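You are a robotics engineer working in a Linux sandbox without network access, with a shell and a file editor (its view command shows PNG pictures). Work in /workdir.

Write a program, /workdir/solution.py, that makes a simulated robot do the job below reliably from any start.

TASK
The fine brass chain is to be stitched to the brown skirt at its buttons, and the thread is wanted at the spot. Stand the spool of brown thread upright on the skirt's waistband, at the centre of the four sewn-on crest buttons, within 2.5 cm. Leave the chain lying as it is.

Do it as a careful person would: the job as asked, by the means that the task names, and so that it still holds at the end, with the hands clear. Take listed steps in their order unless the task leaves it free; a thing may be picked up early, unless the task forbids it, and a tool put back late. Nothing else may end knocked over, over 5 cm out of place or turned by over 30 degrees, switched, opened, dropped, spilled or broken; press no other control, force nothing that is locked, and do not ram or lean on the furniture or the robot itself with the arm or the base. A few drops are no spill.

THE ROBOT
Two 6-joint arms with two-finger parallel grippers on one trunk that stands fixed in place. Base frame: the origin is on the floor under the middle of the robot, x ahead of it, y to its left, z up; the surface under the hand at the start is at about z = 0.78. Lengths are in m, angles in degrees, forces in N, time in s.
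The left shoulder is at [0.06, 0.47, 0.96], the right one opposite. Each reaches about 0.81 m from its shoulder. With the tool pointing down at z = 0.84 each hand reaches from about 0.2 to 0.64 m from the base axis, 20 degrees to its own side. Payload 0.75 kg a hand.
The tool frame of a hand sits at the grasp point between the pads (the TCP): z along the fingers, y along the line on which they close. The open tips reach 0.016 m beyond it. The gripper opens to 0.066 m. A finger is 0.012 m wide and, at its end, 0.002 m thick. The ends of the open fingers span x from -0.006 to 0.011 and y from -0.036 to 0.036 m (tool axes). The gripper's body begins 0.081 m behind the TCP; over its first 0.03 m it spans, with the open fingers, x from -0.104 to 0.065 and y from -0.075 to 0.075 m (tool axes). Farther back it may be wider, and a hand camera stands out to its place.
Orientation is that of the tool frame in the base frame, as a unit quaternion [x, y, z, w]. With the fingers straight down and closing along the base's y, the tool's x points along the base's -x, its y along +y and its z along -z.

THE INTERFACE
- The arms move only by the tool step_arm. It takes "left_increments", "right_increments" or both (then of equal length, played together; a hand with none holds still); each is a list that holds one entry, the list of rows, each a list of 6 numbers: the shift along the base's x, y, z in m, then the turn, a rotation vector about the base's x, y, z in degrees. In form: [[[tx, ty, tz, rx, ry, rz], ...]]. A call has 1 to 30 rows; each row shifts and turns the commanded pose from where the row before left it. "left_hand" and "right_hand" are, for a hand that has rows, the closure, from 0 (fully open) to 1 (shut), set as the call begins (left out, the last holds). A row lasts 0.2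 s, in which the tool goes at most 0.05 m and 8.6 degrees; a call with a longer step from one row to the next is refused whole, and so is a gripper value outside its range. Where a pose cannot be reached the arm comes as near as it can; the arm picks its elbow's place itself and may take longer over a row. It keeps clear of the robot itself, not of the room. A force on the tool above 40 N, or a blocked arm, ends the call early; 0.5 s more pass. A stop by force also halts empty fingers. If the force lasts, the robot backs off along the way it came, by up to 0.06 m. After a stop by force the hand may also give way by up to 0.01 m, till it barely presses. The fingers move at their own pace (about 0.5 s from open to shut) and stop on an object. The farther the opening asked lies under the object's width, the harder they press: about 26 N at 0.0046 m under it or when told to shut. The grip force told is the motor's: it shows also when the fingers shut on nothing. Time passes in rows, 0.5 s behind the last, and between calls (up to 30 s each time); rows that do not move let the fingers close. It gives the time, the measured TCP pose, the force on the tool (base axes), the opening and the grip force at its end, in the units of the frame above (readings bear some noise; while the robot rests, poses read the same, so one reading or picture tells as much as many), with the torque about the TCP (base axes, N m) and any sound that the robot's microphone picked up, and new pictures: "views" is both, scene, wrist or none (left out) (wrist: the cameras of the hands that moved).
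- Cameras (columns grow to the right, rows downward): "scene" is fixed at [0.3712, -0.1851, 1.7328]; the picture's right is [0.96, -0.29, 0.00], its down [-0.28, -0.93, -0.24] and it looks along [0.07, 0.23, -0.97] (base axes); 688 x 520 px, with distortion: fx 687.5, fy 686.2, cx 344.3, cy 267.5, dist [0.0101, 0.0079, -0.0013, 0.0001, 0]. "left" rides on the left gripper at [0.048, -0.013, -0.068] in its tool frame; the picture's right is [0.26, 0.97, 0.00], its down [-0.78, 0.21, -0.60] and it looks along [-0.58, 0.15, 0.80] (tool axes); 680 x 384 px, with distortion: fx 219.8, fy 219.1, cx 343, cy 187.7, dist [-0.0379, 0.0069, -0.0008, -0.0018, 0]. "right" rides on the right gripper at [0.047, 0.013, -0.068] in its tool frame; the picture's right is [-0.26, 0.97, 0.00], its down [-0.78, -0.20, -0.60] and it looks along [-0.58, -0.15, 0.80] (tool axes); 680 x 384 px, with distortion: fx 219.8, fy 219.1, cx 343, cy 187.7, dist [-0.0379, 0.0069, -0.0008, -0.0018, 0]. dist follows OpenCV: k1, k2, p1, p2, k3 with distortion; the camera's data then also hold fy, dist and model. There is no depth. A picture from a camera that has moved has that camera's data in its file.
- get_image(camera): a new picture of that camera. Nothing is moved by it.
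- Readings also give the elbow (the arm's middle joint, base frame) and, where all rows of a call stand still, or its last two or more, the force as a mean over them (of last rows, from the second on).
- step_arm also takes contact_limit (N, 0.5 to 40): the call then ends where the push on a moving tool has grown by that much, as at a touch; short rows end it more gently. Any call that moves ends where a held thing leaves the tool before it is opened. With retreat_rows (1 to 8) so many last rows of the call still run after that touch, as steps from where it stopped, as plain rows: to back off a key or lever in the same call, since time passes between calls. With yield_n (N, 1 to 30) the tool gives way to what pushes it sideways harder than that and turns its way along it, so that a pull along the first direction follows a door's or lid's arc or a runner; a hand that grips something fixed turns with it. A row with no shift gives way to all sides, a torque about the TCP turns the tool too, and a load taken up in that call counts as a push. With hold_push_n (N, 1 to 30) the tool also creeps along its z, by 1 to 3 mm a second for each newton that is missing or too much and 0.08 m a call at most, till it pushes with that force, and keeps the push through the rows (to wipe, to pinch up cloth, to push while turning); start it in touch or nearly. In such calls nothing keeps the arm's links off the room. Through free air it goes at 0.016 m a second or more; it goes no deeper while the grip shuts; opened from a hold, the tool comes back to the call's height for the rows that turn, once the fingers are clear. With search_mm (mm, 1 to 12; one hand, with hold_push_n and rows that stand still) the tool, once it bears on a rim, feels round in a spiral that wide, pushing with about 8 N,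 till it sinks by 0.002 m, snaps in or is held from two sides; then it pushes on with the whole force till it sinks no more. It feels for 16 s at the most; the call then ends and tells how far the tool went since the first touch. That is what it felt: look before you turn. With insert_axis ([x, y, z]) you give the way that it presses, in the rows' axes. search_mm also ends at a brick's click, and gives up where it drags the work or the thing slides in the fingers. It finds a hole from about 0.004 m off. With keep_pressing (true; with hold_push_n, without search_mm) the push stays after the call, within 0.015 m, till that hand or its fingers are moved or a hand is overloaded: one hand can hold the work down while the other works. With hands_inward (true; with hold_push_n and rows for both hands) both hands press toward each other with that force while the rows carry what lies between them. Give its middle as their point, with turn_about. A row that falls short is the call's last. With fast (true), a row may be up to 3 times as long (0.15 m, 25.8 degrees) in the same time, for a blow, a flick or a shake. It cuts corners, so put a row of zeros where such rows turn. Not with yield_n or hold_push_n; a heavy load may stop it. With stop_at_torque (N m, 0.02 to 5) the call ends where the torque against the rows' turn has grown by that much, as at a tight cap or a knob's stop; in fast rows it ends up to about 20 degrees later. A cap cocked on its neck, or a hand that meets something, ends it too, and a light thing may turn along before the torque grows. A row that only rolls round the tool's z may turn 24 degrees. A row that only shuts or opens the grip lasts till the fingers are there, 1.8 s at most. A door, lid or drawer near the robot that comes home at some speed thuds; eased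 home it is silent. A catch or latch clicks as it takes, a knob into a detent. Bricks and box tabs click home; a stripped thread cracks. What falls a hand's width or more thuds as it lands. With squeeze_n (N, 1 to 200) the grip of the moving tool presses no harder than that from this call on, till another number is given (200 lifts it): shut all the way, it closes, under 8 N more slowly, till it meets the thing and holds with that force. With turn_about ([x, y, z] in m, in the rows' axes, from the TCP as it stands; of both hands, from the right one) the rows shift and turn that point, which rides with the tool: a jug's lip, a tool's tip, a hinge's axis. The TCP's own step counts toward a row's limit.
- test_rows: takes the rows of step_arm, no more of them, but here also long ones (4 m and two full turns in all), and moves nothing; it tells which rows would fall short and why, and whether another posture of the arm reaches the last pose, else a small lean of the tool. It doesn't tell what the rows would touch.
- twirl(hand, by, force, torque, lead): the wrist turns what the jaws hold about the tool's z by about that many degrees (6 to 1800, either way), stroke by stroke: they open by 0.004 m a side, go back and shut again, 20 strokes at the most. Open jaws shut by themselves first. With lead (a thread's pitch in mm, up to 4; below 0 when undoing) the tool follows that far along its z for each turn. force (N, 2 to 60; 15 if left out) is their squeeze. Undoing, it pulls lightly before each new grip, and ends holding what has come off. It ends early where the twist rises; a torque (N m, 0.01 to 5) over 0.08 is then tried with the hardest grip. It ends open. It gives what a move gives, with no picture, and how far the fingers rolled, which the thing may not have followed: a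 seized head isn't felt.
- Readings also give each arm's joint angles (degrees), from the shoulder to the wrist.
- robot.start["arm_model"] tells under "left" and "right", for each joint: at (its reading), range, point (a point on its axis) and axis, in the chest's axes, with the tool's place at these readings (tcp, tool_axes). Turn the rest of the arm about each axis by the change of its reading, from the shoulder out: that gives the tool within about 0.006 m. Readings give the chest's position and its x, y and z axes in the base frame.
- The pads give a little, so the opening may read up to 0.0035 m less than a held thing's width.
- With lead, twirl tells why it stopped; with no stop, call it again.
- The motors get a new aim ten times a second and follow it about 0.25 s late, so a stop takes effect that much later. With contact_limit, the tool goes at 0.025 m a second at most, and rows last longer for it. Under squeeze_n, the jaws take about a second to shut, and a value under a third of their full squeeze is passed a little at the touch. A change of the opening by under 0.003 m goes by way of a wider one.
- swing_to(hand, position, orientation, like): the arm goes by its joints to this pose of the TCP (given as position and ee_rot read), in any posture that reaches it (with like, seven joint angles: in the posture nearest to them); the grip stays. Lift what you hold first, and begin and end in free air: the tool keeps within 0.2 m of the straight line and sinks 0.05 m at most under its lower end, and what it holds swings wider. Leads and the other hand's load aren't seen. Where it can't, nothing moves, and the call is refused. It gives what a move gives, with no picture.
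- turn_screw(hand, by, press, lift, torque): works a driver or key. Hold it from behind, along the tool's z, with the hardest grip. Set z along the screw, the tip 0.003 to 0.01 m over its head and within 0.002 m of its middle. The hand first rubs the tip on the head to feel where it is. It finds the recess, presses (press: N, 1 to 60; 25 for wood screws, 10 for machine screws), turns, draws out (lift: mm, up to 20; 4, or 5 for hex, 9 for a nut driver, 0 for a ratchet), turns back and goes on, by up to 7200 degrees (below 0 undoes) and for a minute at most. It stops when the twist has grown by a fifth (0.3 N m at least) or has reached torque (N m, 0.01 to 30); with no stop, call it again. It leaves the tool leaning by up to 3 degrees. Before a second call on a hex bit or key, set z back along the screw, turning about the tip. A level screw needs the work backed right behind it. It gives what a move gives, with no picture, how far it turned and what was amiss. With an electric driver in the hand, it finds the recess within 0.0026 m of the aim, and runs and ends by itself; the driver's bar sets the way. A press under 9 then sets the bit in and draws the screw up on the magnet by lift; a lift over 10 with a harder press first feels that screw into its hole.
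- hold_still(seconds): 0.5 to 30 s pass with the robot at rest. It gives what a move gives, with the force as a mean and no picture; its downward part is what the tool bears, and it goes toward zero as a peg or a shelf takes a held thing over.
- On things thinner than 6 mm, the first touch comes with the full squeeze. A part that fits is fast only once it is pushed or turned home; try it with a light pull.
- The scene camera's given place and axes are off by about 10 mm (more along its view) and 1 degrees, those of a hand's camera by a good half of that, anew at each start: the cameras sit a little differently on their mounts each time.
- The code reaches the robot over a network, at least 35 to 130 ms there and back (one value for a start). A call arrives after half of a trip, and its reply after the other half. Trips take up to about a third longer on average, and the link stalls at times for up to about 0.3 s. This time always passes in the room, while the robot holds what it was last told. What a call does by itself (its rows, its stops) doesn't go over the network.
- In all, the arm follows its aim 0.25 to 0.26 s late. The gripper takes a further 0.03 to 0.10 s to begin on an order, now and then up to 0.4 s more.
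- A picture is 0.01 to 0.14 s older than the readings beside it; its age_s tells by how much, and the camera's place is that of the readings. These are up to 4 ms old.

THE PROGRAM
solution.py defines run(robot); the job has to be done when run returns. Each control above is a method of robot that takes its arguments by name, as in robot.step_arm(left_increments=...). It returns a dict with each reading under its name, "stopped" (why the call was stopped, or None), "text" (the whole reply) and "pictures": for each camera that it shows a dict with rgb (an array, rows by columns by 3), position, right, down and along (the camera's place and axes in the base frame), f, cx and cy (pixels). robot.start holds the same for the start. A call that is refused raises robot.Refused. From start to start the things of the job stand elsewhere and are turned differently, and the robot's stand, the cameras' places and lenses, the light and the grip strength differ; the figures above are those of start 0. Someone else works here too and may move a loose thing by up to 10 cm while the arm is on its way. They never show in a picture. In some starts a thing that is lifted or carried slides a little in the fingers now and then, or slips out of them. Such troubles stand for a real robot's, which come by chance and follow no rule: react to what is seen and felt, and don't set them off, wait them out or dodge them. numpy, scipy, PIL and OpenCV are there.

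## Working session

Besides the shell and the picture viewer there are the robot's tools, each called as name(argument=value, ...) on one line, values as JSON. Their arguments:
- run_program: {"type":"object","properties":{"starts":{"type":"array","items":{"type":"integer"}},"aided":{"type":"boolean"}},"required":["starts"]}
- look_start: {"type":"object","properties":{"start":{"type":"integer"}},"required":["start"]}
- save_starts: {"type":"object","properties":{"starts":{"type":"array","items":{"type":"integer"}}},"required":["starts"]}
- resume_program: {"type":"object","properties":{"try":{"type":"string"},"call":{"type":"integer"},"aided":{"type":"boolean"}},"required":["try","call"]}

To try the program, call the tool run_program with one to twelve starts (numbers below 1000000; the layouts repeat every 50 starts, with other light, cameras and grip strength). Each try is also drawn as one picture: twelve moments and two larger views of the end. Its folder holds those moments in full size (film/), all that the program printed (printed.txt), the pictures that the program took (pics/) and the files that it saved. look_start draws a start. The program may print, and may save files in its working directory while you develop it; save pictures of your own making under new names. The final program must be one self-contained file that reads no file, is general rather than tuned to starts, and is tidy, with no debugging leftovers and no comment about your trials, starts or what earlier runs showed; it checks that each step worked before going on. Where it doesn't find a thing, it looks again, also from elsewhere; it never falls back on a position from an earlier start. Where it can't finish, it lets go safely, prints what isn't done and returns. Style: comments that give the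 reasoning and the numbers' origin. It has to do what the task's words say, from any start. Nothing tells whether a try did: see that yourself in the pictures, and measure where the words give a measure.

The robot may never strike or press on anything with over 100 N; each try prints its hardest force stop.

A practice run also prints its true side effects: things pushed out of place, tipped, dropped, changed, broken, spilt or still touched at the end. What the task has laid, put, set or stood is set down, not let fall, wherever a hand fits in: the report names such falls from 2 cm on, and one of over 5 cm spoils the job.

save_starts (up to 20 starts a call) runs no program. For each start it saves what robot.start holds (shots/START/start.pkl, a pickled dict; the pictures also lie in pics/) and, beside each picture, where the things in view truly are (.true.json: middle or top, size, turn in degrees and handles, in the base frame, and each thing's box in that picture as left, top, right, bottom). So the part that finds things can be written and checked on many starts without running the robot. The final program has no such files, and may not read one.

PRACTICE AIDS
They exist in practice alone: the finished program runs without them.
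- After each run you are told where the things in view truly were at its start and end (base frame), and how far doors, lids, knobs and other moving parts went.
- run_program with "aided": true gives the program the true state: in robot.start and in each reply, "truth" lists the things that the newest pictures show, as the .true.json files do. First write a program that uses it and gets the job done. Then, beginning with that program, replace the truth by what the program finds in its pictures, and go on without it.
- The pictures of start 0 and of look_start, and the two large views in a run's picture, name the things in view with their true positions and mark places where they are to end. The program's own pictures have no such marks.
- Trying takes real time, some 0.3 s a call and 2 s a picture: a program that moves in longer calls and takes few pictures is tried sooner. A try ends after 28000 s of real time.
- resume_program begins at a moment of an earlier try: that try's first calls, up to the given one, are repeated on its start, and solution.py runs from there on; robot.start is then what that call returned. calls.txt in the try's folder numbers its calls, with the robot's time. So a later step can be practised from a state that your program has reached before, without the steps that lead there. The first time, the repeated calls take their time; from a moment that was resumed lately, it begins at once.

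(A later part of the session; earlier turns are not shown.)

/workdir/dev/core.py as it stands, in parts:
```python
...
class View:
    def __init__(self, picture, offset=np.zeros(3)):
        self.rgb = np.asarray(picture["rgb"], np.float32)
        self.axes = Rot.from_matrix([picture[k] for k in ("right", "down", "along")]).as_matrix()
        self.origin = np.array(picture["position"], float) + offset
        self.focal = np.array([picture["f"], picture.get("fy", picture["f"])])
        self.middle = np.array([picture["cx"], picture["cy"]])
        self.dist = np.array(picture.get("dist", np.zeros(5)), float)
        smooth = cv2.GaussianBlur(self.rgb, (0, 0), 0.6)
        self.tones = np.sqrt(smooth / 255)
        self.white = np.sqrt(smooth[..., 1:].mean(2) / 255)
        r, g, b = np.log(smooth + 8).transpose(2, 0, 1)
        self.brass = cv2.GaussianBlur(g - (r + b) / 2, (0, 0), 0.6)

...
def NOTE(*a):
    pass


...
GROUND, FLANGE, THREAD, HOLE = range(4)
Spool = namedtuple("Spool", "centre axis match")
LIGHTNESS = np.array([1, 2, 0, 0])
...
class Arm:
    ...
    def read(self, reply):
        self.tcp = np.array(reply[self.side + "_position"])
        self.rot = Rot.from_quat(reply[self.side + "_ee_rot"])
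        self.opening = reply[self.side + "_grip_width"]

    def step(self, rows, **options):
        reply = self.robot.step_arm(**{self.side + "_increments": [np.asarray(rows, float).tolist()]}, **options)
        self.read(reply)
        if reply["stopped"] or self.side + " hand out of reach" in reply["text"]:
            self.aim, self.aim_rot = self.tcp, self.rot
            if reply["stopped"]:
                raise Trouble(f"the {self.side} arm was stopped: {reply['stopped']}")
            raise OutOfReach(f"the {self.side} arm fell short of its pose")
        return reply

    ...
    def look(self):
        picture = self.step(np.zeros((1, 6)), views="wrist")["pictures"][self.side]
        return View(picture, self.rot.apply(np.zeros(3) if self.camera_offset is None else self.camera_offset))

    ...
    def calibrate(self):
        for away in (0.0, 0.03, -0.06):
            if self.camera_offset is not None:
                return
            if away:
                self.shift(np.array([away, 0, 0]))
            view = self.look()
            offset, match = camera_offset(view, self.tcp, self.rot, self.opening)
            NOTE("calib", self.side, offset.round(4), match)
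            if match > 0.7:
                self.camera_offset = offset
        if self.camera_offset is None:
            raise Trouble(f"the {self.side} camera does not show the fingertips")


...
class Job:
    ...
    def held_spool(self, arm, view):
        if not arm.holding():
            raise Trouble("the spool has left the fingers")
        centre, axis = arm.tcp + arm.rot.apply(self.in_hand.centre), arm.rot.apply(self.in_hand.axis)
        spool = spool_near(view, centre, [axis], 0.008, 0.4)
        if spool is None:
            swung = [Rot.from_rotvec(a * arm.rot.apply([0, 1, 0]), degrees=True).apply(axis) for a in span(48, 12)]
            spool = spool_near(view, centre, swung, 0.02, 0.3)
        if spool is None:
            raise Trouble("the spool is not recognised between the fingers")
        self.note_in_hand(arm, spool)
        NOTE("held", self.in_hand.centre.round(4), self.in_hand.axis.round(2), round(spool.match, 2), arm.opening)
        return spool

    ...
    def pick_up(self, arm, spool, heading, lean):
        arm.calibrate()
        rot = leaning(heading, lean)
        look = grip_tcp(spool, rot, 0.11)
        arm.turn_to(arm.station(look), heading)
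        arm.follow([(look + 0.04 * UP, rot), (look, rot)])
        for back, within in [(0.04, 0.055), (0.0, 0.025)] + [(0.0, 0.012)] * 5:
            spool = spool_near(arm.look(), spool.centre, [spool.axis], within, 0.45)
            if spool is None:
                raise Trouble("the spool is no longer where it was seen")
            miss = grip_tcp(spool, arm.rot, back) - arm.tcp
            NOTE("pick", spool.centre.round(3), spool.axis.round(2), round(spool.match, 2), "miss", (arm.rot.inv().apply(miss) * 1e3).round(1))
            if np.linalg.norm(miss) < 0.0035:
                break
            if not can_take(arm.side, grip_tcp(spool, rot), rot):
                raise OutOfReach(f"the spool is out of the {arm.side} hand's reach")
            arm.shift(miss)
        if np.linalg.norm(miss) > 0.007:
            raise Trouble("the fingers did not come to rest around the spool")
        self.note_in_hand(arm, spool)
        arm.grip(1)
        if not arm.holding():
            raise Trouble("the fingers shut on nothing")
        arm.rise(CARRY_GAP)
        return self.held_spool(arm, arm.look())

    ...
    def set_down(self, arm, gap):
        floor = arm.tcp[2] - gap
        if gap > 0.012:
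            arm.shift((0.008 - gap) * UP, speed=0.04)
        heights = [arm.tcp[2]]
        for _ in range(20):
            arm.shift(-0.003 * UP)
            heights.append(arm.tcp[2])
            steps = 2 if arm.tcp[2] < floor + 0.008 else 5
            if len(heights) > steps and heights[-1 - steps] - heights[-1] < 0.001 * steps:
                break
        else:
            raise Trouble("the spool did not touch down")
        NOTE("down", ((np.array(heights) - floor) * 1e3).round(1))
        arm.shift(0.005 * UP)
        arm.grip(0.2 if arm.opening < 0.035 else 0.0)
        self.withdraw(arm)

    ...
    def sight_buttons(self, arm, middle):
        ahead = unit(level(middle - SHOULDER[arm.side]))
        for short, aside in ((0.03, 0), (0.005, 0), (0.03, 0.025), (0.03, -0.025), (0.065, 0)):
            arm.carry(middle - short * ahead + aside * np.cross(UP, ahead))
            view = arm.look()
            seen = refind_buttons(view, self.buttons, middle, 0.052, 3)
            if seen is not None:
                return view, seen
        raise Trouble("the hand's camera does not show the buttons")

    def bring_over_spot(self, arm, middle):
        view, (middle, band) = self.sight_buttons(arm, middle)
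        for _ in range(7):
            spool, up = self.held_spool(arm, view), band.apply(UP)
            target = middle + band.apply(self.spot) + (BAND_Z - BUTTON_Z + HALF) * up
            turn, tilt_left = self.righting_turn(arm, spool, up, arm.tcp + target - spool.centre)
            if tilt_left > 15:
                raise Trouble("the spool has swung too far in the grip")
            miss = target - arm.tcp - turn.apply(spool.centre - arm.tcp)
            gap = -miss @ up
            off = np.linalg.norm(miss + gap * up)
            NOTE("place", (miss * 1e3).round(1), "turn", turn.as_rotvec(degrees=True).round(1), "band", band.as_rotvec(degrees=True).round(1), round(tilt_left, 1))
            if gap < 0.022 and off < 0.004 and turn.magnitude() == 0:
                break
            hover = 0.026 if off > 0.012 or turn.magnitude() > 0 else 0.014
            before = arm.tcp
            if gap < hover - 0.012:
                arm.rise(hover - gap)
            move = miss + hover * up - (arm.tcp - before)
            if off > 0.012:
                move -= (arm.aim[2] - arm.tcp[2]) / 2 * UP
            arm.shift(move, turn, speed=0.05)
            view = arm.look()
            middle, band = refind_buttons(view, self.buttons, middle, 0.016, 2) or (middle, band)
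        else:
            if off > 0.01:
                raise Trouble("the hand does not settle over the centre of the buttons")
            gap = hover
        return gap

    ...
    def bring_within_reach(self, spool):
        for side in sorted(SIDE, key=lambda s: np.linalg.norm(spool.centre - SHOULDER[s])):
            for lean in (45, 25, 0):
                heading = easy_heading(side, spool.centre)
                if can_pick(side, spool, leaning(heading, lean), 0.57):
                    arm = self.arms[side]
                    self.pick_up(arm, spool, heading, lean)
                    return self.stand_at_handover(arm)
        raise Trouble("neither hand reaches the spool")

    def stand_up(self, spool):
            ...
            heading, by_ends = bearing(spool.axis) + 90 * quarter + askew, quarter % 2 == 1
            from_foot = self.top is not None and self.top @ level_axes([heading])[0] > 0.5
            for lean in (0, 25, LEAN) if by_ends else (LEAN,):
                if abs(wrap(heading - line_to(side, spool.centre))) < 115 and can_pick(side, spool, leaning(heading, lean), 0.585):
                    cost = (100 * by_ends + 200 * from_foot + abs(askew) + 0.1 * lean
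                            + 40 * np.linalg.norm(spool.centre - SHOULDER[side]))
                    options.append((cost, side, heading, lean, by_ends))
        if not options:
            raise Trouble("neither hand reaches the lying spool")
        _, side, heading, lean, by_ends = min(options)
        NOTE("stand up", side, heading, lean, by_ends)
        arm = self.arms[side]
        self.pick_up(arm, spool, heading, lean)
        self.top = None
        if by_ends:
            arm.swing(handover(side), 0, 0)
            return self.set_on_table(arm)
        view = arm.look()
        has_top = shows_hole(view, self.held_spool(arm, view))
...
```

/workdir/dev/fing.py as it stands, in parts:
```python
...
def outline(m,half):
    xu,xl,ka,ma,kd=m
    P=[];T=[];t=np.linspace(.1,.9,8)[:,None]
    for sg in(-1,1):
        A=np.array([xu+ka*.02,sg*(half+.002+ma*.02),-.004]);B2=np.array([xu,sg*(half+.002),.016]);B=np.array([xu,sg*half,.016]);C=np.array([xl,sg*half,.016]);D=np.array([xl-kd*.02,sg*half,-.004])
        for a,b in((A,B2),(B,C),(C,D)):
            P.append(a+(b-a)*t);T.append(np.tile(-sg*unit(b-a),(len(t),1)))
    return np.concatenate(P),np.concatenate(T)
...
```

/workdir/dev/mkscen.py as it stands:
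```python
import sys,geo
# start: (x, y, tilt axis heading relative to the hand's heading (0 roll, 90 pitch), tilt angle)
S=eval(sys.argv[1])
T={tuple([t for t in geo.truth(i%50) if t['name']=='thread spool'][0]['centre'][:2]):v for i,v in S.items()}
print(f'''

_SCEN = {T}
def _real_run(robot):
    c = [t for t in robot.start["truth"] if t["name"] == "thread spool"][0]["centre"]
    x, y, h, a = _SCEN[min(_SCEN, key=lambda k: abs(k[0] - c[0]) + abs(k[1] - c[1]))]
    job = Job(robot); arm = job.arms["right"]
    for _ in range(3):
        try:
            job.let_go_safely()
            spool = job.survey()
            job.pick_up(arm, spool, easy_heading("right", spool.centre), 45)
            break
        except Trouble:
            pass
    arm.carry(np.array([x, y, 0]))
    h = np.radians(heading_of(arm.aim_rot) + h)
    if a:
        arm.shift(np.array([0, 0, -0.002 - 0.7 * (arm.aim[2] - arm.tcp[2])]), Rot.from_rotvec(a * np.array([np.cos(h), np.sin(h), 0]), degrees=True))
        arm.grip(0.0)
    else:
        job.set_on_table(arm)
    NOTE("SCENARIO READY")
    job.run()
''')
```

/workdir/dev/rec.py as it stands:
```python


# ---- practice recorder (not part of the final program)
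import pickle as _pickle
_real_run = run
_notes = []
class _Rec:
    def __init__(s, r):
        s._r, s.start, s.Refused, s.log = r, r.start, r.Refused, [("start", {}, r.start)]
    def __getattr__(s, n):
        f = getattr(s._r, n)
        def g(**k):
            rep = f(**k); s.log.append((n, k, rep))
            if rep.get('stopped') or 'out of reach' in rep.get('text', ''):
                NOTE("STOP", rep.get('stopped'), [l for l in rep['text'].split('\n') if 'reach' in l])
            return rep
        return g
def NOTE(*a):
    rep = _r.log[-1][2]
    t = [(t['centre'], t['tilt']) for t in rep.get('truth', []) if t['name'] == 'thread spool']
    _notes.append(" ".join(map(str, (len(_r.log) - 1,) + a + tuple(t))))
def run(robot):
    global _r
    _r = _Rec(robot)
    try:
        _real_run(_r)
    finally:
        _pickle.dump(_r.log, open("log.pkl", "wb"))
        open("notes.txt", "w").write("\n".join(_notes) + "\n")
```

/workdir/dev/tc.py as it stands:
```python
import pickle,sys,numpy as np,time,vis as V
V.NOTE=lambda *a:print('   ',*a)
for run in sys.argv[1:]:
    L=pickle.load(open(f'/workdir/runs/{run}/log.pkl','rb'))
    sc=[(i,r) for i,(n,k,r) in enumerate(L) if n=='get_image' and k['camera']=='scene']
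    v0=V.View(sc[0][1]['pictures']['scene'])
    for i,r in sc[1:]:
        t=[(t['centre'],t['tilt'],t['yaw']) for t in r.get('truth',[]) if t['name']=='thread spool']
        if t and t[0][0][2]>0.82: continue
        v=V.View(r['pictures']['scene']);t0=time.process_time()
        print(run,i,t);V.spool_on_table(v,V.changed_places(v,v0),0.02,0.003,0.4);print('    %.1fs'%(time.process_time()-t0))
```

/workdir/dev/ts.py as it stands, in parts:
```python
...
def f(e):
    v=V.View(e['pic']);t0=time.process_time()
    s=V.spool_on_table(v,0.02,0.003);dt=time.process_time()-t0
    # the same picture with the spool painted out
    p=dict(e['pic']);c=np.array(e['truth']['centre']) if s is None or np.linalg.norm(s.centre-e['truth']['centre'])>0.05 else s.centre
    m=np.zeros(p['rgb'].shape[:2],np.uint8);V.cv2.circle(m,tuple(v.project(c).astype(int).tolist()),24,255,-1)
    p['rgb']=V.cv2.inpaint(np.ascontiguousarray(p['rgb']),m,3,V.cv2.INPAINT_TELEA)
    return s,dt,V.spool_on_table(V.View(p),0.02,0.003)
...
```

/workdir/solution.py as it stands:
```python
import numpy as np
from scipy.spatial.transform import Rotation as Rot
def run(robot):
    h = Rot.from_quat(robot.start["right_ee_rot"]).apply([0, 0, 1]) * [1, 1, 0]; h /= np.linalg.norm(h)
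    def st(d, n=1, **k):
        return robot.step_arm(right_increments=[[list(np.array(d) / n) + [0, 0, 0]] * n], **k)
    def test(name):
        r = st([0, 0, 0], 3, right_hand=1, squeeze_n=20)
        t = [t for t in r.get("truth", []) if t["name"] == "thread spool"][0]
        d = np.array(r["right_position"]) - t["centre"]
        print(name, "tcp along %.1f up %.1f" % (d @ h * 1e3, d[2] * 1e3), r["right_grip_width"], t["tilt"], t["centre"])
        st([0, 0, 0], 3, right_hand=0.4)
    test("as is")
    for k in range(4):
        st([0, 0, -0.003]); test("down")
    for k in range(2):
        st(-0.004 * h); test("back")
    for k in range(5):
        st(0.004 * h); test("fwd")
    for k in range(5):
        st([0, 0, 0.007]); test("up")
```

```bash
cd /workdir/dev; cp vis.py vis_v3.py; cp act.py act_v2.py; cat > vis.py <<'E'
"""Stand the spool of thread on the skirt's waistband, amid its four crest buttons.

The fixed camera finds the spool and the buttons roughly. The right hand, which is on the
skirt's side, then steers by its own camera: first onto the spool, then, with the spool and
the buttons in one picture, onto the band, so that the errors of the arm's readings cancel.
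The spool travels 3 cm above the table: clear of the cloth, and no great fall should it slip.
After every action the table is surveyed anew and the next action follows from what is seen,
which also covers a spool that was moved, has slipped or has fallen over.

Lengths are in metres and angles in degrees, in the base frame unless told otherwise.
"""
import itertools
from collections import namedtuple

import cv2
import numpy as np
from scipy.ndimage import maximum_filter
from scipy.optimize import least_squares
from scipy.spatial.transform import Rotation as Rot

UP = np.array([0.0, 0.0, 1.0])
TABLE_Z = 0.78                       # given with the robot
BAND_Z = TABLE_Z + 0.004             # cutting mat and cloth, about 2 mm each

# The things' own sizes, measured from close-up pictures. Along the spool they count from
# its middle: thread up to THREAD_HALF, bare core, then a flange from FLANGE_IN to HALF.
FLANGE_R, FLANGE_IN, HALF = 0.014, 0.0178, 0.0213
THREAD_R, THREAD_HALF, HOLE_R = 0.0123, 0.0148, 0.0024
BUTTON_R, BUTTON_Z = 0.0105, BAND_Z + 0.004


# ------------------------------------------------------------------------------- geometry

def unit(v):
    v = np.asarray(v, float)
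    return v / np.linalg.norm(v, axis=-1, keepdims=True)


def level(v):
    return v * np.array([1, 1, 0])


def bearing(v):
    return np.degrees(np.arctan2(v[1], v[0]))


def toward(heading):
    """The level unit vector with this bearing."""
    return np.array([np.cos(np.radians(heading)), np.sin(np.radians(heading)), 0.0])


def wrap(angle):
    return (angle + 180) % 360 - 180


def angle_between(a, b):
    return np.degrees(np.arccos(np.clip(unit(a) @ unit(b), -1, 1)))


def rot_about(axis, angle):
    return Rot.from_rotvec(angle * axis, degrees=True)


def span(half, step):
    """Evenly spaced values from -half to +half."""
    count = int(round(half / step))
    return np.arange(-count, count + 1) * step


def grid(*ranges):
    """All combinations of the ranges' values, one to a row."""
    return np.stack(np.meshgrid(*ranges, indexing="ij"), -1).reshape(-1, len(ranges))


# ------------------------------------------------------------------------------- pictures

class View:
    """A picture with its camera. `offset` corrects the camera's given place."""

    def __init__(self, picture, offset=np.zeros(3)):
        rgb = np.asarray(picture["rgb"], np.float32)
        self.size = np.array(rgb.shape[1::-1])
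        self.axes = Rot.from_matrix([picture[k] for k in ("right", "down", "along")]).as_matrix()
        self.origin = np.array(picture["position"], float) + offset
        self.focal = np.array([picture["f"], picture.get("fy", picture["f"])])
        self.middle = np.array([picture["cx"], picture["cy"]])
        self.dist = np.array(picture.get("dist", np.zeros(5)), float)
        smooth = cv2.GaussianBlur(rgb, (0, 0), 0.6)
        # The root makes an edge in shadow count nearly as much as one in full light.
        self.tones = np.sqrt(smooth / 255)
        # Wood, cloth and thread are all reddish, so white stands out best in green and blue.
        self.white = np.sqrt(smooth[..., 1:].mean(2) / 255)
        # Brass is greener than the mean of its red and blue; the cloth and thread are not.
        # As a ratio this ignores brightness, and a colour cast only adds a constant.
        r, g, b = np.log(smooth + 8).transpose(2, 0, 1)
        self.brass = cv2.GaussianBlur(g - (r + b) / 2, (0, 0), 0.6)

    def project(self, points):
        q = (np.asarray(points, float) - self.origin) @ self.axes.T
        depth = np.maximum(q[..., 2], 1e-4)
        x, y = np.clip(q[..., 0] / depth, -3, 3), np.clip(q[..., 1] / depth, -3, 3)
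        k1, k2, p1, p2, k3 = self.dist
        r2 = x * x + y * y
        radial = 1 + r2 * (k1 + r2 * (k2 + r2 * k3))
        bent = np.stack([x * radial + 2 * p1 * x * y + p2 * (r2 + 2 * x * x),
                         y * radial + p1 * (r2 + 2 * y * y) + 2 * p2 * x * y], -1)
        return bent * self.focal + self.middle

    def rays(self, px):
        flat = ((px - self.middle) / self.focal).reshape(-1, 1, 2)
        xy = cv2.undistortPoints(flat, np.eye(3), self.dist).reshape(px.shape)
        return unit(np.concatenate([xy, np.ones(px.shape[:-1] + (1,))], -1) @ self.axes)

    def shows(self, px, margin=4):
        return np.all((px > margin) & (px < self.size - 1 - margin), -1)

    def scale(self, point):
        """Pixels per metre at this point."""
        return self.focal[0] / max((point - self.origin) @ self.axes[2], 0.02)

    def normals(self, points, tangents):
        """Unit vectors in the picture across the lines with these tangents."""
        d = unit(self.project(points + 1e-4 * tangents) - self.project(points))
        return np.stack([d[:, 1], -d[:, 0]], 1)


def sample(image, px):
    """The image at any array of places. They go in rows of 512, as remap limits its sides."""
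    count = px[..., 0].size
    rows = np.resize(px.astype(np.float32), (count // 512 + 1, 512, 2))
    values = cv2.remap(image, rows, None, cv2.INTER_LINEAR, borderMode=cv2.BORDER_REPLICATE)
    channels = image.shape[2:]
    return values.reshape((-1,) + channels)[:count].reshape(px.shape[:-1] + channels)


def edge_profile(image, px, normals, reach):
    """The image's change over 2 pixels, at each half pixel along each normal."""
    profile = sample(image, px[:, None] + span(reach + 1, 0.5)[:, None] * normals[:, None])
    return profile[:, 4:] - profile[:, :-4]


def nearest_edge(rise, reach):
    """Each profile's peak, near ones preferred: its shift in pixels and its height."""
    steps = span(reach + 1, 0.5)[2:-2]
    k = np.argmax(rise * np.exp(-0.5 * (steps / (1.2 * reach)) ** 2), 1).clip(1, len(steps) - 2)
    a, b, c = (rise[np.arange(len(rise)), k + j] for j in (-1, 0, 1))
    fraction = np.clip(0.5 * (a - c) / np.minimum(a - 2 * b + c, -1e-6), -1, 1)
    return steps[k] + 0.5 * fraction, b


def find_edges(image, px, normals, reach):
    return nearest_edge(edge_profile(image, px, normals, reach), reach)


def soften(misses, scale):
    """Cauchy's loss for a least-squares fit: stray or hidden edges lose their pull."""
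    return np.sign(misses) * scale * np.sqrt(np.log1p((misses / scale) ** 2))


# ----------------------------------------------------------------------------- the fingers

def finger_outline(opening):
    """Points and tangents, in tool axes, of the fingers' ends as the hand's camera sees them.

    The tips lie 16 mm beyond the TCP as given; the taper is measured from the camera's picture.
    """
    y, t = opening / 2, np.linspace(0.1, 0.9, 8)[:, None]
    corners = np.array([[0.0134, y + 0.0106, -0.004], [0.0093, y + 0.002, 0.016],
                        [0.0093, y, 0.016], [-0.0003, y, 0.016], [-0.0042, y, -0.004]])
    points, tangents = [], []
    for side in (-1, 1):
        for edge in (corners[:2], corners[2:4], corners[3:]):
            a, b = edge * [1, side, 1]
            points.append(a + (b - a) * t)
            tangents.append(np.tile(-side * unit(b - a), (len(t), 1)))
    return np.concatenate(points), np.concatenate(tangents)


def camera_offset(view, tcp, rot, opening):
    """The shift of the camera, in tool axes, that lays the black fingers on their picture.

    With it, whatever is seen near the fingers is placed rightly relative to them. The search
    spans about three times the camera's given error of 6 mm. Also returns the share of the
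    outline that fits.
    """
    points, tangents = finger_outline(opening)
    points, tangents = tcp + rot.apply(points), rot.apply(tangents)
    normals = view.normals(points, tangents)
    offsets = grid(span(0.018, 0.001), span(0.016, 0.001), span(0.02, 0.002))
    px = view.project(points - rot.apply(offsets)[:, None])
    beside, on = sample(view.white, px + 3 * normals), sample(view.white, px - 3 * normals)
    offset = offsets[np.argmax((np.minimum(beside - on, 0.2) - 0.5 * on).mean(1))]
    for reach in (5, 3, 2):
        px = view.project(points - rot.apply(offset))
        shift, rise = find_edges(view.white, px, normals, reach)

        def misfit(x):
            moved = ((view.project(points - rot.apply(x)) - px) * normals).sum(1)
            return (moved - shift) * np.clip(rise / 0.1, 0, 1)

        offset = least_squares(misfit, offset, loss="soft_l1", f_scale=0.5, x_scale=1e-3).x
    return offset, np.mean((abs(shift) < 1.5) & (rise > 0.04))


# ------------------------------------------------------------------------------- the spool
# The spool is found by laying the outline of its model on the picture's edges. Its known size
# gives the range. An edge counts as found if it lies within a pixel and steps by 0.04 in
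# `tones`, which is clear of the grain; `match` is the share of the outline so found.

Spool = namedtuple("Spool", "centre axis match")
GROUND, FLANGE, THREAD, HOLE = range(4)
LIGHTNESS = np.array([1, 2, 0, 0])   # of these four, as a rank


def stands(spool):
    return abs(spool.axis[2]) > 0.9  # within 25 degrees; at rest it either stands or lies


def lowest(spool):
    upright = min(abs(spool.axis[2]), 1.0)
    return spool.centre[2] - HALF * upright - FLANGE_R * np.sqrt(1 - upright ** 2)


def spool_axes(view, centre, axis):
    """Rows: across the line of sight, toward the camera, along the spool."""
    side = unit(np.cross(view.origin - centre, axis) + 1e-9)
    return np.array([side, np.cross(axis, side), axis])


def parts_seen(view, centre, axis, px):
    """What each pixel would show, by casting its ray at the spool's three cylinders."""
    axes = spool_axes(view, centre, axis)
    eye, rays = axes @ (view.origin - centre), view.rays(px) @ axes.T + 1e-12
    a, b = (rays[:, :2] ** 2).sum(1), rays[:, :2] @ eye[:2]
    first = np.full(len(px), np.inf)
    for radius, low, high in ((THREAD_R, -HALF, HALF), (FLANGE_R, FLANGE_IN, HALF),
                              (FLANGE_R, -HALF, -FLANGE_IN)):
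        square = b * b - a * (eye[:2] @ eye[:2] - radius ** 2)
        root = np.sqrt(np.maximum(square, 0))
        ends = (np.array([[low], [high]]) - eye[2]) / rays[:, 2]
        enter = np.maximum((-b - root) / a, ends.min(0))
        leave = np.minimum((-b + root) / a, ends.max(0))
        first = np.where((square > 0) & (enter < leave), np.minimum(first, enter), first)
    missed = np.isinf(first)
    hit = eye + rays * np.where(missed, 0, first)[:, None]
    # Only the top has a hole, and only of a standing spool is it known which end that is.
    hole = (np.hypot(hit[:, 0], hit[:, 1]) < HOLE_R) & (hit[:, 2] * axis[2] > 0.9 * HALF)
    return np.select([missed, abs(hit[:, 2]) < THREAD_HALF, hole], [GROUND, THREAD, HOLE], FLANGE)


def spool_outline(view, centre, axis):
    """The spool's visible edges: their points (from its centre), their pixels, their normals
    toward the lighter side, and which of them part a flange from the ground."""
    axes = spool_axes(view, centre, axis)
    points, tangents = [], []
    for radius, z, count in ((FLANGE_R, HALF, 36), (FLANGE_R, FLANGE_IN, 36),
                             (THREAD_R, THREAD_HALF, 36), (HOLE_R, HALF, 12)):
        a = (np.arange(count) + 0.5) * 2 * np.pi / count
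        for end in (-z, z):
            points.append(np.stack([radius * np.cos(a), radius * np.sin(a), 0 * a + end], 1))
            tangents.append(np.stack([-np.sin(a), np.cos(a), 0 * a], 1))
    off_axis = axes[1] @ (view.origin - centre)
    if off_axis > THREAD_R:          # the thread's two sides, with fewer points if foreshortened
        a = np.arcsin(THREAD_R / off_axis)
        count = max(2, int(14 * unit(view.origin - centre) @ axes[1]))
        along = np.linspace(-THREAD_HALF, THREAD_HALF, count + 2)[1:-1]
        points.append(grid(THREAD_R * np.cos(a) * np.array([-1, 1]), [THREAD_R * np.sin(a)], along))
        tangents.append(np.tile(UP, (2 * count, 1)))
    points, tangents = np.concatenate(points) @ axes, np.concatenate(tangents) @ axes
    px, normals = view.project(centre + points), view.normals(centre + points, tangents)
    # Keep the points where the lightness changes, and then stays so for a pixel either way.
    probes = px + np.array([-1.0, -0.1, 0.1, 1.0])[:, None, None] * normals
    light = LIGHTNESS[parts_seen(view, centre, axis, probes.reshape(-1, 2))].reshape(4, -1)
    keep = (light[0] == light[1]) & (light[1] != light[2]) & (light[2] == light[3])
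    normals *= np.sign(light[2] - light[1])[:, None]
    rim = light[1] + light[2] == LIGHTNESS[GROUND] + LIGHTNESS[FLANGE]
    return points[keep], px[keep], normals[keep], rim[keep]


def spool_contrast(change, rim):
    """How well changes of colour suit the spool's edges. In the hand's shadow or on the white
    mat a flange may be only paler than the ground, or even darker, which counts half."""
    lighter = change[..., 1:].mean(-1)
    paler = change[..., 2] - change[..., 0]
    return np.where(rim, np.maximum(np.maximum(lighter, paler), -0.5 * lighter), lighter)


def outline_scores(view, centres, axis):
    """A quick score, 1 at best, for a spool at each of many places. Places within some
    9 degrees of sight and 30 % of range share one outline, shifted and scaled."""
    scores = np.full(len(centres), -1.0)
    at, away = view.project(centres), np.linalg.norm(centres - view.origin, axis=1)
    cells = np.floor(np.c_[unit(centres - view.origin) / 0.15, np.log(away) / 0.3])
    cells, shown = cells @ 64 ** np.arange(4), view.shows(at)
    for cell in np.unique(cells[shown]):
        group = np.flatnonzero(shown & (cells == cell))
        middle = centres[group].mean(0)
        _, px, normals, rim = spool_outline(view, middle, axis)
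        if len(px) < 12:
            continue
        zoom = np.linalg.norm(middle - view.origin) / away[group]
        px = at[group, None] + zoom[:, None, None] * (px - view.project(middle))
        width = max(1.2, 0.0018 * view.scale(middle)) * normals   # bridges a 2 mm grid
        change = sample(view.tones, px + width) - sample(view.tones, px - width)
        scores[group] = np.clip(spool_contrast(change, rim), -0.15, 0.2).mean(1) / 0.2
    return scores


def fit_spool(view, centre, axis, tilt_sd, range_sd):
    """Draw the outline onto the edges near it. Tilt (radians) and range, which a small image
    shows poorly, keep to their first values within these deviations."""
    first_centre, first_axis, sight = centre, axis, unit(centre - view.origin)
    wide = max(2.0, 0.0022 * view.scale(centre))
    for reach, last in ((wide, False), (wide, False), (wide / 2 + 1, False), (2, False), (2, True)):
        points, px, normals, rim = spool_outline(view, centre, axis)
        shown = view.shows(px)
        if shown.sum() < max(12, 0.7 * len(px)):
            return None
        points, px, normals, rim = points[shown], px[shown], normals[shown], rim[shown]
        change = edge_profile(view.tones, px, normals, reach)
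        shift, rise = nearest_edge(spool_contrast(change, rim[:, None]), reach)
        if last:
            return Spool(centre, axis, np.mean((abs(shift) < 1) & (rise > 0.04)))
        across = spool_axes(view, centre, axis)[:2]

        def misfit(x):
            place, turn = centre + x[:3], Rot.from_rotvec(x[3:] @ across)
            moved = ((view.project(place + turn.apply(points)) - px) * normals).sum(1)
            return np.r_[soften((moved - shift) * np.clip(rise / 0.08, 0, 1), reach / 3),
                         2 * (turn.apply(axis) - first_axis) / tilt_sd,
                         2 * (place - first_centre) @ sight / range_sd]

        x = least_squares(misfit, np.zeros(5), x_scale=[1e-3] * 3 + [0.05] * 2, max_nfev=15).x
        centre, axis = centre + x[:3], Rot.from_rotvec(x[3:] @ across).apply(axis)


def shows_hole(view, spool):
    """Whether the end that faces the camera has a dark spot in its middle."""
    end = spool.centre + HALF * spool.axis * np.sign(spool.axis @ (view.origin - spool.centre))
    disc = grid(span(0.01, 0.001), span(0.01, 0.001))
    radius = np.linalg.norm(disc, axis=1)
    px = view.project(end + disc @ spool_axes(view, spool.centre, spool.axis)[:2])
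    white = sample(view.white, px)
    return white[radius < 0.004].min() < 0.85 * np.median(white[(radius > 0.005) & (radius < 0.01)])


def has_spool_colours(view, spool):
    """Light flanges about darker, reddish thread: this tells it from buttons and pliers."""
    px = spool_outline(view, spool.centre, spool.axis)[1]
    px = grid(*(np.linspace(low, high, 40) for low, high in zip(px.min(0), px.max(0))))
    part = parts_seen(view, spool.centre, spool.axis, px)
    flange, thread = part == FLANGE, part == THREAD
    white, brass = sample(view.white, px), sample(view.brass, px)
    light, thread_share = np.percentile(white[flange], 90), thread.sum() / (part != GROUND).sum()
    by_the_hand = np.linalg.norm(spool.centre - view.origin) < 0.25   # so perhaps in its shadow
    if light < (0.25 if by_the_hand else 0.65):
        return False
    if thread_share > 0.15 and np.median(white[thread]) > 0.85 * light:
        return False
    if thread_share > 0.4:
        return np.median(brass[thread]) < np.median(brass[flange]) - 0.03
    return by_the_hand or shows_hole(view, spool)   # end-on, too little thread shows to judge


def find_spool(view, centres, axes, tilt_sd, range_sd, least_match, tries):
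    """The best fit from the most promising of these places and axes, or None."""
    scores = np.array([outline_scores(view, centres, axis) for axis in axes])
    which, scores = scores.argmax(0), scores.max(0)
    fits = []
    while len(fits) < tries and scores.max() > 0.1:
        k = np.argmax(scores)
        fits.append(fit_spool(view, centres[k], axes[which[k]], tilt_sd, range_sd))
        scores[np.linalg.norm(centres - centres[k], axis=1) < 0.006] = -1
    fits = [f for f in fits if f and f.match >= least_match and has_spool_colours(view, f)]
    return max(fits, key=lambda f: f.match, default=None)


def spool_near(view, expected, axes, within, least_match):
    """The spool in a hand's picture, within a box about where it is expected."""
    sight, side = unit(expected - view.origin), spool_axes(view, expected, UP)[0]
    box = grid(span(within, 0.002), span(within, 0.002), span(within, 0.005))
    centres = expected + box @ [side, np.cross(sight, side), sight]
    return find_spool(view, centres, axes, 0.1, 0.02, least_match, 20)


def table_places(step):
    """The table from the robot's stand to beyond the hands' reach."""
    return grid(np.arange(0.18, 0.85, step), np.arange(-0.55, 0.55, step), [TABLE_Z + 0.002])


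def changed_places(view, earlier):
    """Places that the fixed camera shows changed, by three times an edge's least step."""
    change = np.linalg.norm(cv2.GaussianBlur(view.tones - earlier.tones, (0, 0), 2), axis=2)
    places = table_places(0.002)
    px = view.project(places + FLANGE_R * UP)
    return places[view.shows(px) & (sample(cv2.dilate(change, np.ones((9, 9))), px) > 0.12)]


def spool_on_table(view, places, tilt_sd, range_sd, least_match, lying_too=True):
    """The spool standing, or lying in any direction, on one of these places."""
    if not len(places):
        return None
    fits = [find_spool(view, places + HALF * UP, [UP], tilt_sd, range_sd, least_match, 12)]
    if lying_too:
        axes = [toward(heading) for heading in range(0, 180, 15)]
        fits.append(find_spool(view, places + FLANGE_R * UP, axes, 0.15, range_sd, least_match, 12))
    NOTE("table", len(places), [f and (f.centre.round(3), f.axis.round(2), round(f.match, 2)) for f in fits])
    return max(filter(None, fits), key=lambda f: f.match, default=None)


def barest(view, places):
    """The place with the plainest 10 cm square about it: room for the spool and the fingers."""
    patch = grid(span(0.05, 0.004), span(0.05, 0.004), [0])
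    tones = sample(view.tones, view.project(places[:, None] + patch))
    unlike = np.linalg.norm(tones - np.median(tones, 1, keepdims=True), axis=2)
    return places[np.argmin((unlike > 0.2).sum(1))]   # wood grain stays under 0.2


# ----------------------------------------------------------------------------- the buttons

def button_candidates(view):
    """The 14 places on the table that look most like a brass disc, and their scores.

    In a top view at 1 mm a pixel, the disc is set against the ring around it in eight sectors.
    The two best are left out, so that a straight edge or a bit of chain scores low.
    """
    xs, ys = np.arange(0.3, 0.95, 0.001), np.arange(-0.55, 0.45, 0.001)
    plane = grid(xs, ys, [BUTTON_Z])
    px = view.project(plane).reshape(len(xs), len(ys), 2)
    brass = sample(view.brass, px)
    dx, dy = np.meshgrid(span(0.02, 0.001), span(0.02, 0.001), indexing="ij")
    radius, sector = np.hypot(dx, dy), np.floor(np.arctan2(dy, dx) / (np.pi / 4)) % 8
    disc = (radius > 0.003) & (radius < BUTTON_R - 0.001)
    ring = (radius > BUTTON_R + 0.0015) & (radius < BUTTON_R + 0.0055)

    def mean_over(mask):
        return cv2.filter2D(brass, -1, (mask / mask.sum()).astype(np.float32))

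    steps = [mean_over(disc & (sector == k)) - mean_over(ring & (sector == k)) for k in range(8)]
    score = np.where(view.shows(px), np.sort(steps, 0)[:6].mean(0), -1)
    peaks = np.flatnonzero((score == maximum_filter(score, 17)) & (score > 0.03))
    peaks = peaks[np.argsort(-score.flat[peaks])[:14]]
    return plane[peaks], score.flat[peaks]


def find_buttons(view):
    """The four sewn-on buttons, or None. Unlike the loose ones they form a rectangle: all
    equally far from their middle, 2 to 9 cm as fits a waistband, and opposite in pairs."""
    places, scores = button_candidates(view)
    best, best_score = None, 0.05    # half of what brass on this cloth gives
    for four in map(list, itertools.combinations(range(len(places)), 4)):
        middle = places[four].mean(0)
        corners = np.array(sorted(places[four] - middle, key=bearing))
        radii = np.linalg.norm(corners, axis=1)
        if (scores[four].min() > best_score and np.linalg.norm(corners[0] + corners[2]) < 0.012
                and 0.02 < radii.min() and radii.max() < min(0.09, 1.25 * radii.min())):
            best, best_score = middle + corners, scores[four].min()
    return best


def refind_buttons(view, buttons, expected, within, least_seen):
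    """Fit the buttons' pattern to a hand's picture: its middle and turn, or None.

    The turn takes up the 2 to 6 degrees by which the camera is off its reading.
    """
    corners = buttons - buttons.mean(0)

    def rims(radius, count):
        ring = np.array([toward(a) for a in np.arange(count) * 360 / count])
        points = (corners[:, None] + radius * ring).reshape(-1, 3)
        return points, np.tile(np.cross(UP, ring), (4, 1))

    middles = expected + grid(span(within, 0.004), span(within, 0.004), span(0.012, 0.004))
    best_score = -np.inf
    for tip in Rot.from_rotvec(grid(span(4, 4), span(4, 4), span(5, 5)), degrees=True):
        on, beside = (view.project(middles[:, None] + tip.apply(rims(BUTTON_R + dr, 8)[0]))
                      for dr in (-0.0045, 0.0045))
        step = np.clip(sample(view.brass, on) - sample(view.brass, beside), -0.1, 0.12)
        scores = (step * view.shows(on)).mean(1)
        if scores.max() > best_score:
            best_score, middle, turn = scores.max(), middles[np.argmax(scores)], tip

    points, tangents = rims(BUTTON_R, 24)
    for reach, last in ((10, False), (7, False), (4, False), (3, False), (3, True)):
        px = view.project(middle + turn.apply(points))
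        normals = view.normals(middle + turn.apply(points), turn.apply(tangents))
        inward = view.project(middle + turn.apply(np.repeat(corners, 24, 0))) - px
        normals *= np.sign((normals * inward).sum(1))[:, None]
        shift, rise = find_edges(view.brass, px, normals, reach)
        weight = np.clip(rise / 0.06, 0, 1) * view.shows(px)
        if last:                     # a button is seen if 40 % of its rim is; fingers hide some
            matches = ((abs(shift) < 2) & (weight > 0.5)).reshape(4, 24).mean(1)
            NOTE("buttons", matches.round(2), round(best_score, 3))
            return (middle, turn) if (matches > 0.4).sum() >= least_seen else None

        def misfit(x):
            tipped = Rot.from_rotvec(x[3:]) * turn
            moved = ((view.project(middle + x[:3] + tipped.apply(points)) - px) * normals).sum(1)
            return np.r_[soften((moved - shift) * weight, reach / 3), 2 * tipped.as_rotvec() / 0.06]

        x = least_squares(misfit, np.zeros(6), x_scale=[1e-3] * 3 + [0.02] * 3, max_nfev=15).x
        middle, turn = middle + x[:3], Rot.from_rotvec(x[3:]) * turn


def standing_spot(view, buttons):
    """Where to aim, from the buttons' middle. The cloth has a pucker just beside the middle,
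    toward the waist; 6 mm the other way, a quarter of what is allowed, the spool stands flat.
    That way the reddish cloth goes on, while past the waist lies the mat."""
    middle = buttons.mean(0)
    across = unit(level(np.linalg.svd(buttons - middle)[2][1]))
    strip = grid(np.arange(0.08, 0.14, 0.004), span(0.03, 0.004)) @ [across, np.cross(UP, across)]
    beyond, before = (np.median(sample(view.brass, view.project(middle + way * strip)))
                      for way in (1, -1))
    return np.sign(before - beyond) * 0.006 * across
E
cat > act.py <<'E'


# -------------------------------------------------------------------------------- the arms
# A tool's orientation is told by its heading (the bearing in which it leans) and its lean
# from straight down; the fingers then close across the heading.

SIDE = {"left": 1, "right": -1}
SHOULDER = {side: np.array([0.06, 0.47 * sign, 0.96]) for side, sign in SIDE.items()}
UPPER_ARM, FOREARM, HAND = 0.306, 0.300, 0.200      # from the arm's model; 0.81 m in all
BODY = grid([-0.104, 0.065], [-0.075, 0.075], [-0.081, -0.111])   # given, in tool axes
STAND_X, STAND_Z = 0.18, 0.835       # front edge and top of the robot's own stand
GRIP_POINT = np.array([0.0045, 0.0, 0.005])         # the middle of the pads, in tool axes

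LEAN = 45          # pointing down, the hand would not reach the band, 0.7 m from the shoulder
CARRY_GAP = 0.03   # clears the cloth; with a centimetre of error a fall stays under 5 cm
TRAVEL_Z = 0.97    # an empty hand is clear of everything on the table at this height
LOOK_FROM = (0.11, 0.05, 0.0)        # behind the grip: in full view, just short of it, in it


class Trouble(Exception):
    """A step did not work; the table has to be looked at again."""


class OutOfReach(Trouble):
    pass


def leaning(heading, lean):
    return Rot.from_euler("ZY", [heading, 180 - lean], degrees=True)


def heading_of(rot):
    return bearing(rot.apply([0, 1, 0])) - 90


def lean_of(rot):
    along = rot.apply(UP)
    return np.degrees(np.arctan2(along @ toward(heading_of(rot)), -along[2]))


def line_to(side, point):
    return bearing(point - SHOULDER[side])


def easy_heading(side, point):
    """25 degrees off the line from the shoulder, which keeps the wrist bent and the gripper's
    body away from the stand; straight along that line where all the reach is needed."""
    out = np.linalg.norm(level(point - SHOULDER[side]))
    return line_to(side, point) - SIDE[side] * np.interp(out, [0.62, 0.68], [25, 0])


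def can_take(side, tcp, rot, most_reach=0.597):
    """Whether the arm, elbow up, takes this pose with the gripper's body clear of table and
    stand. `most_reach` is for the wrist: a centimetre short of the stretched arm."""
    along = rot.apply(UP)
    to_wrist = tcp - HAND * along - SHOULDER[side]
    reach, line = np.linalg.norm(to_wrist), unit(to_wrist)
    if not 0.12 < reach < most_reach:
        return False
    foot = (reach ** 2 + UPPER_ARM ** 2 - FOREARM ** 2) / (2 * reach)
    elbow = foot * line + np.sqrt(UPPER_ARM ** 2 - foot ** 2) * unit(UP - line[2] * line)
    forearm, aside = unit(to_wrist - elbow), unit(np.cross(UP, line))
    # The wrist stops at 105 degrees, and within 8 to 10 of straight its rolls would have to spin.
    bent = abs(along @ aside) > 0.17 or np.cross(forearm, along) @ aside > 0.14
    body = tcp + rot.apply(BODY)
    floor = np.where(body[:, 0] < STAND_X + 0.015, STAND_Z + 0.015, TABLE_Z + 0.008)
    return bent and angle_between(forearm, along) < 103 and np.all(body[:, 2] > floor)


def grip_tcp(spool, rot, back=0.0):
    """The TCP for gripping the spool, or `back` behind that. The pads take it a little above
    its middle, so that it hangs steadily and the tips keep off the cloth."""
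    return spool.centre + (0.004 if stands(spool) else 0.006) * UP - rot.apply(GRIP_POINT + back * UP)


def can_pick(side, spool, rot, most_reach):
    return all(can_take(side, grip_tcp(spool, rot, back), rot, most_reach) for back in LOOK_FROM)


class Arm:
    """One arm. `aim` and `aim_rot` are the commanded pose, `tcp` and `rot` the measured one;
    the joints' friction holds them up to 3 cm apart, mostly in height."""

    def __init__(self, robot, side):
        self.robot, self.side = robot, side
        self.camera_offset, self.calibrated = np.zeros(3), False
        self.shut = self.parked = False
        self.read(robot.start)
        self.aim, self.aim_rot = self.tcp, self.rot

    def read(self, reply):
        self.tcp = np.array(reply[self.side + "_position"])
        self.rot = Rot.from_quat(reply[self.side + "_ee_rot"])
        self.opening = reply[self.side + "_grip_width"]

    def step(self, rows, **options):
        options[self.side + "_increments"] = [np.asarray(rows, float).tolist()]
        reply = self.robot.step_arm(**options)
        self.read(reply)
        if reply["stopped"] or self.side + " hand out of reach" in reply["text"]:
            self.aim, self.aim_rot = self.tcp, self.rot
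            if reply["stopped"]:
                raise Trouble(f"the {self.side} arm was stopped: {reply['stopped']}")
            raise OutOfReach(f"the {self.side} arm fell short of its pose")
        return reply

    def follow(self, poses, speed=0.15, turn_speed=30):
        """Go straight from pose to pose, in rows of 0.2 s and calls of 30 rows."""
        rows, aim, aim_rot = [], self.aim, self.aim_rot
        for point, rot in poses:
            leg = np.r_[point - aim, (rot * aim_rot.inv()).as_rotvec(degrees=True)]
            seconds = max(np.linalg.norm(leg[:3]) / speed, np.linalg.norm(leg[3:]) / turn_speed)
            count = max(1, int(np.ceil(seconds / 0.2)))
            rows += [leg / count] * count
            aim, aim_rot = point, rot
        self.parked = False
        for first in range(0, len(rows), 30):
            self.step(rows[first:first + 30])
        self.aim, self.aim_rot = aim, aim_rot

    def shift(self, by, turn=Rot.identity(), speed=0.06):
        self.follow([(self.aim + by, turn * self.aim_rot)], speed, 20)

    def rise(self, by):
        """Go up until the readings say so: friction swallows much of the first command."""
        height = self.tcp[2] + by
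        for _ in range(3):
            if self.tcp[2] < height - 0.003:
                self.shift((height - self.tcp[2]) * UP)

    def glide(self, point, rot_at, legs=1):
        """Move over to `point` at the present height, turned as `rot_at(share, aim)` says.

        Once the joints move, the tool creeps up or down toward its aim, by about half the lag
        in 10 cm. So each such leg aims half the lag above the height to be kept.
        """
        first, way, height = self.aim, level(point - self.tcp), self.tcp[2]
        legs = max(legs, int(np.linalg.norm(way) / 0.1) + 1)
        for leg in range(legs):
            sink, poses = (self.aim[2] + self.tcp[2]) / 2 - height, []
            for part in (0.25, 0.5, 0.75, 1):
                share = (leg + part) / legs
                aim = level(first + share * way) + (self.aim[2] - part * sink) * UP
                poses.append((aim, rot_at(share, aim)))
            self.follow(poses, speed=0.13)
            NOTE("leg", self.tcp, round(self.tcp[2] - height, 3))

    def carry(self, point):
        """Glide, turning only about the vertical, so that a standing spool stays upright."""
        rot, heading = self.aim_rot, heading_of(self.aim_rot)
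        askew = wrap(heading - easy_heading(self.side, self.aim))
        self.glide(point, lambda share, aim: rot_about(
            UP, easy_heading(self.side, aim) + (1 - share) * askew - heading) * rot)

    def swing(self, point, off_line, lean):
        """Glide, ending at this lean and this angle off the line from the shoulder."""
        first_off = wrap(heading_of(self.aim_rot) - line_to(self.side, self.aim))
        first = np.array([first_off, lean_of(self.aim_rot)])
        change = np.array([off_line, lean]) - first

        def rot_at(share, aim):
            off, tilt = first + share * change
            return leaning(line_to(self.side, aim) + off, tilt)

        self.glide(point, rot_at, int(np.linalg.norm(change) / 30) + 1)

    def grip(self, closure):
        """20 N holds a spool of a few grams many times over, without crushing the thread."""
        self.shut = closure == 1
        self.step(np.zeros((2, 6)), squeeze_n=20, **{self.side + "_hand": closure})

    def holding(self):
        return self.shut and self.opening > 0.008   # well under any grip on the spool

    def look(self):
        """The row of rest lets the arm settle, so that the picture's age does not matter."""
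        picture = self.step(np.zeros((1, 6)), views="wrist")["pictures"][self.side]
        return View(picture, self.rot.apply(self.camera_offset))

    def calibrate(self):
        """Find the camera's offset once; move if the fingers are lost against a dark ground."""
        for away in (0.0, 0.03, -0.06):
            if self.calibrated:
                return
            if away:
                self.shift(away * toward(0))
            offset, match = camera_offset(self.look(), self.tcp, self.rot, self.opening)
            NOTE("calib", self.side, offset.round(4), match)
            if match > 0.7:
                self.camera_offset, self.calibrated = offset, True
        if not self.calibrated:
            raise Trouble(f"the {self.side} camera does not show the fingertips")

    def station(self, point):
        """A place on the way to `point` where the hand, pointing down, takes any heading."""
        shoulder = SHOULDER[self.side]
        return level(shoulder) + 0.45 * unit(level(point - shoulder)) + TRAVEL_Z * UP

    def turn_to(self, point, heading):
        """Go there pointing down, turning the way round that does not wind up the wrist."""
        line = line_to(self.side, point)
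        first, last = wrap(heading_of(self.aim_rot) - line), wrap(heading - line)
        self.follow([(self.aim + s * (point - self.aim), leaning(line + first + s * (last - first), 0))
                     for s in (0.5, 1)], turn_speed=35)

    def park(self):
        """Up first, then aside, where the arm hides little from the fixed camera."""
        if self.parked:
            return
        if self.aim[2] < TRAVEL_Z - 0.02 or angle_between(self.aim_rot.apply(UP), -UP) > 10:
            self.follow([(self.aim + max(0.0, TABLE_Z + 0.1 - self.aim[2]) * UP, self.aim_rot),
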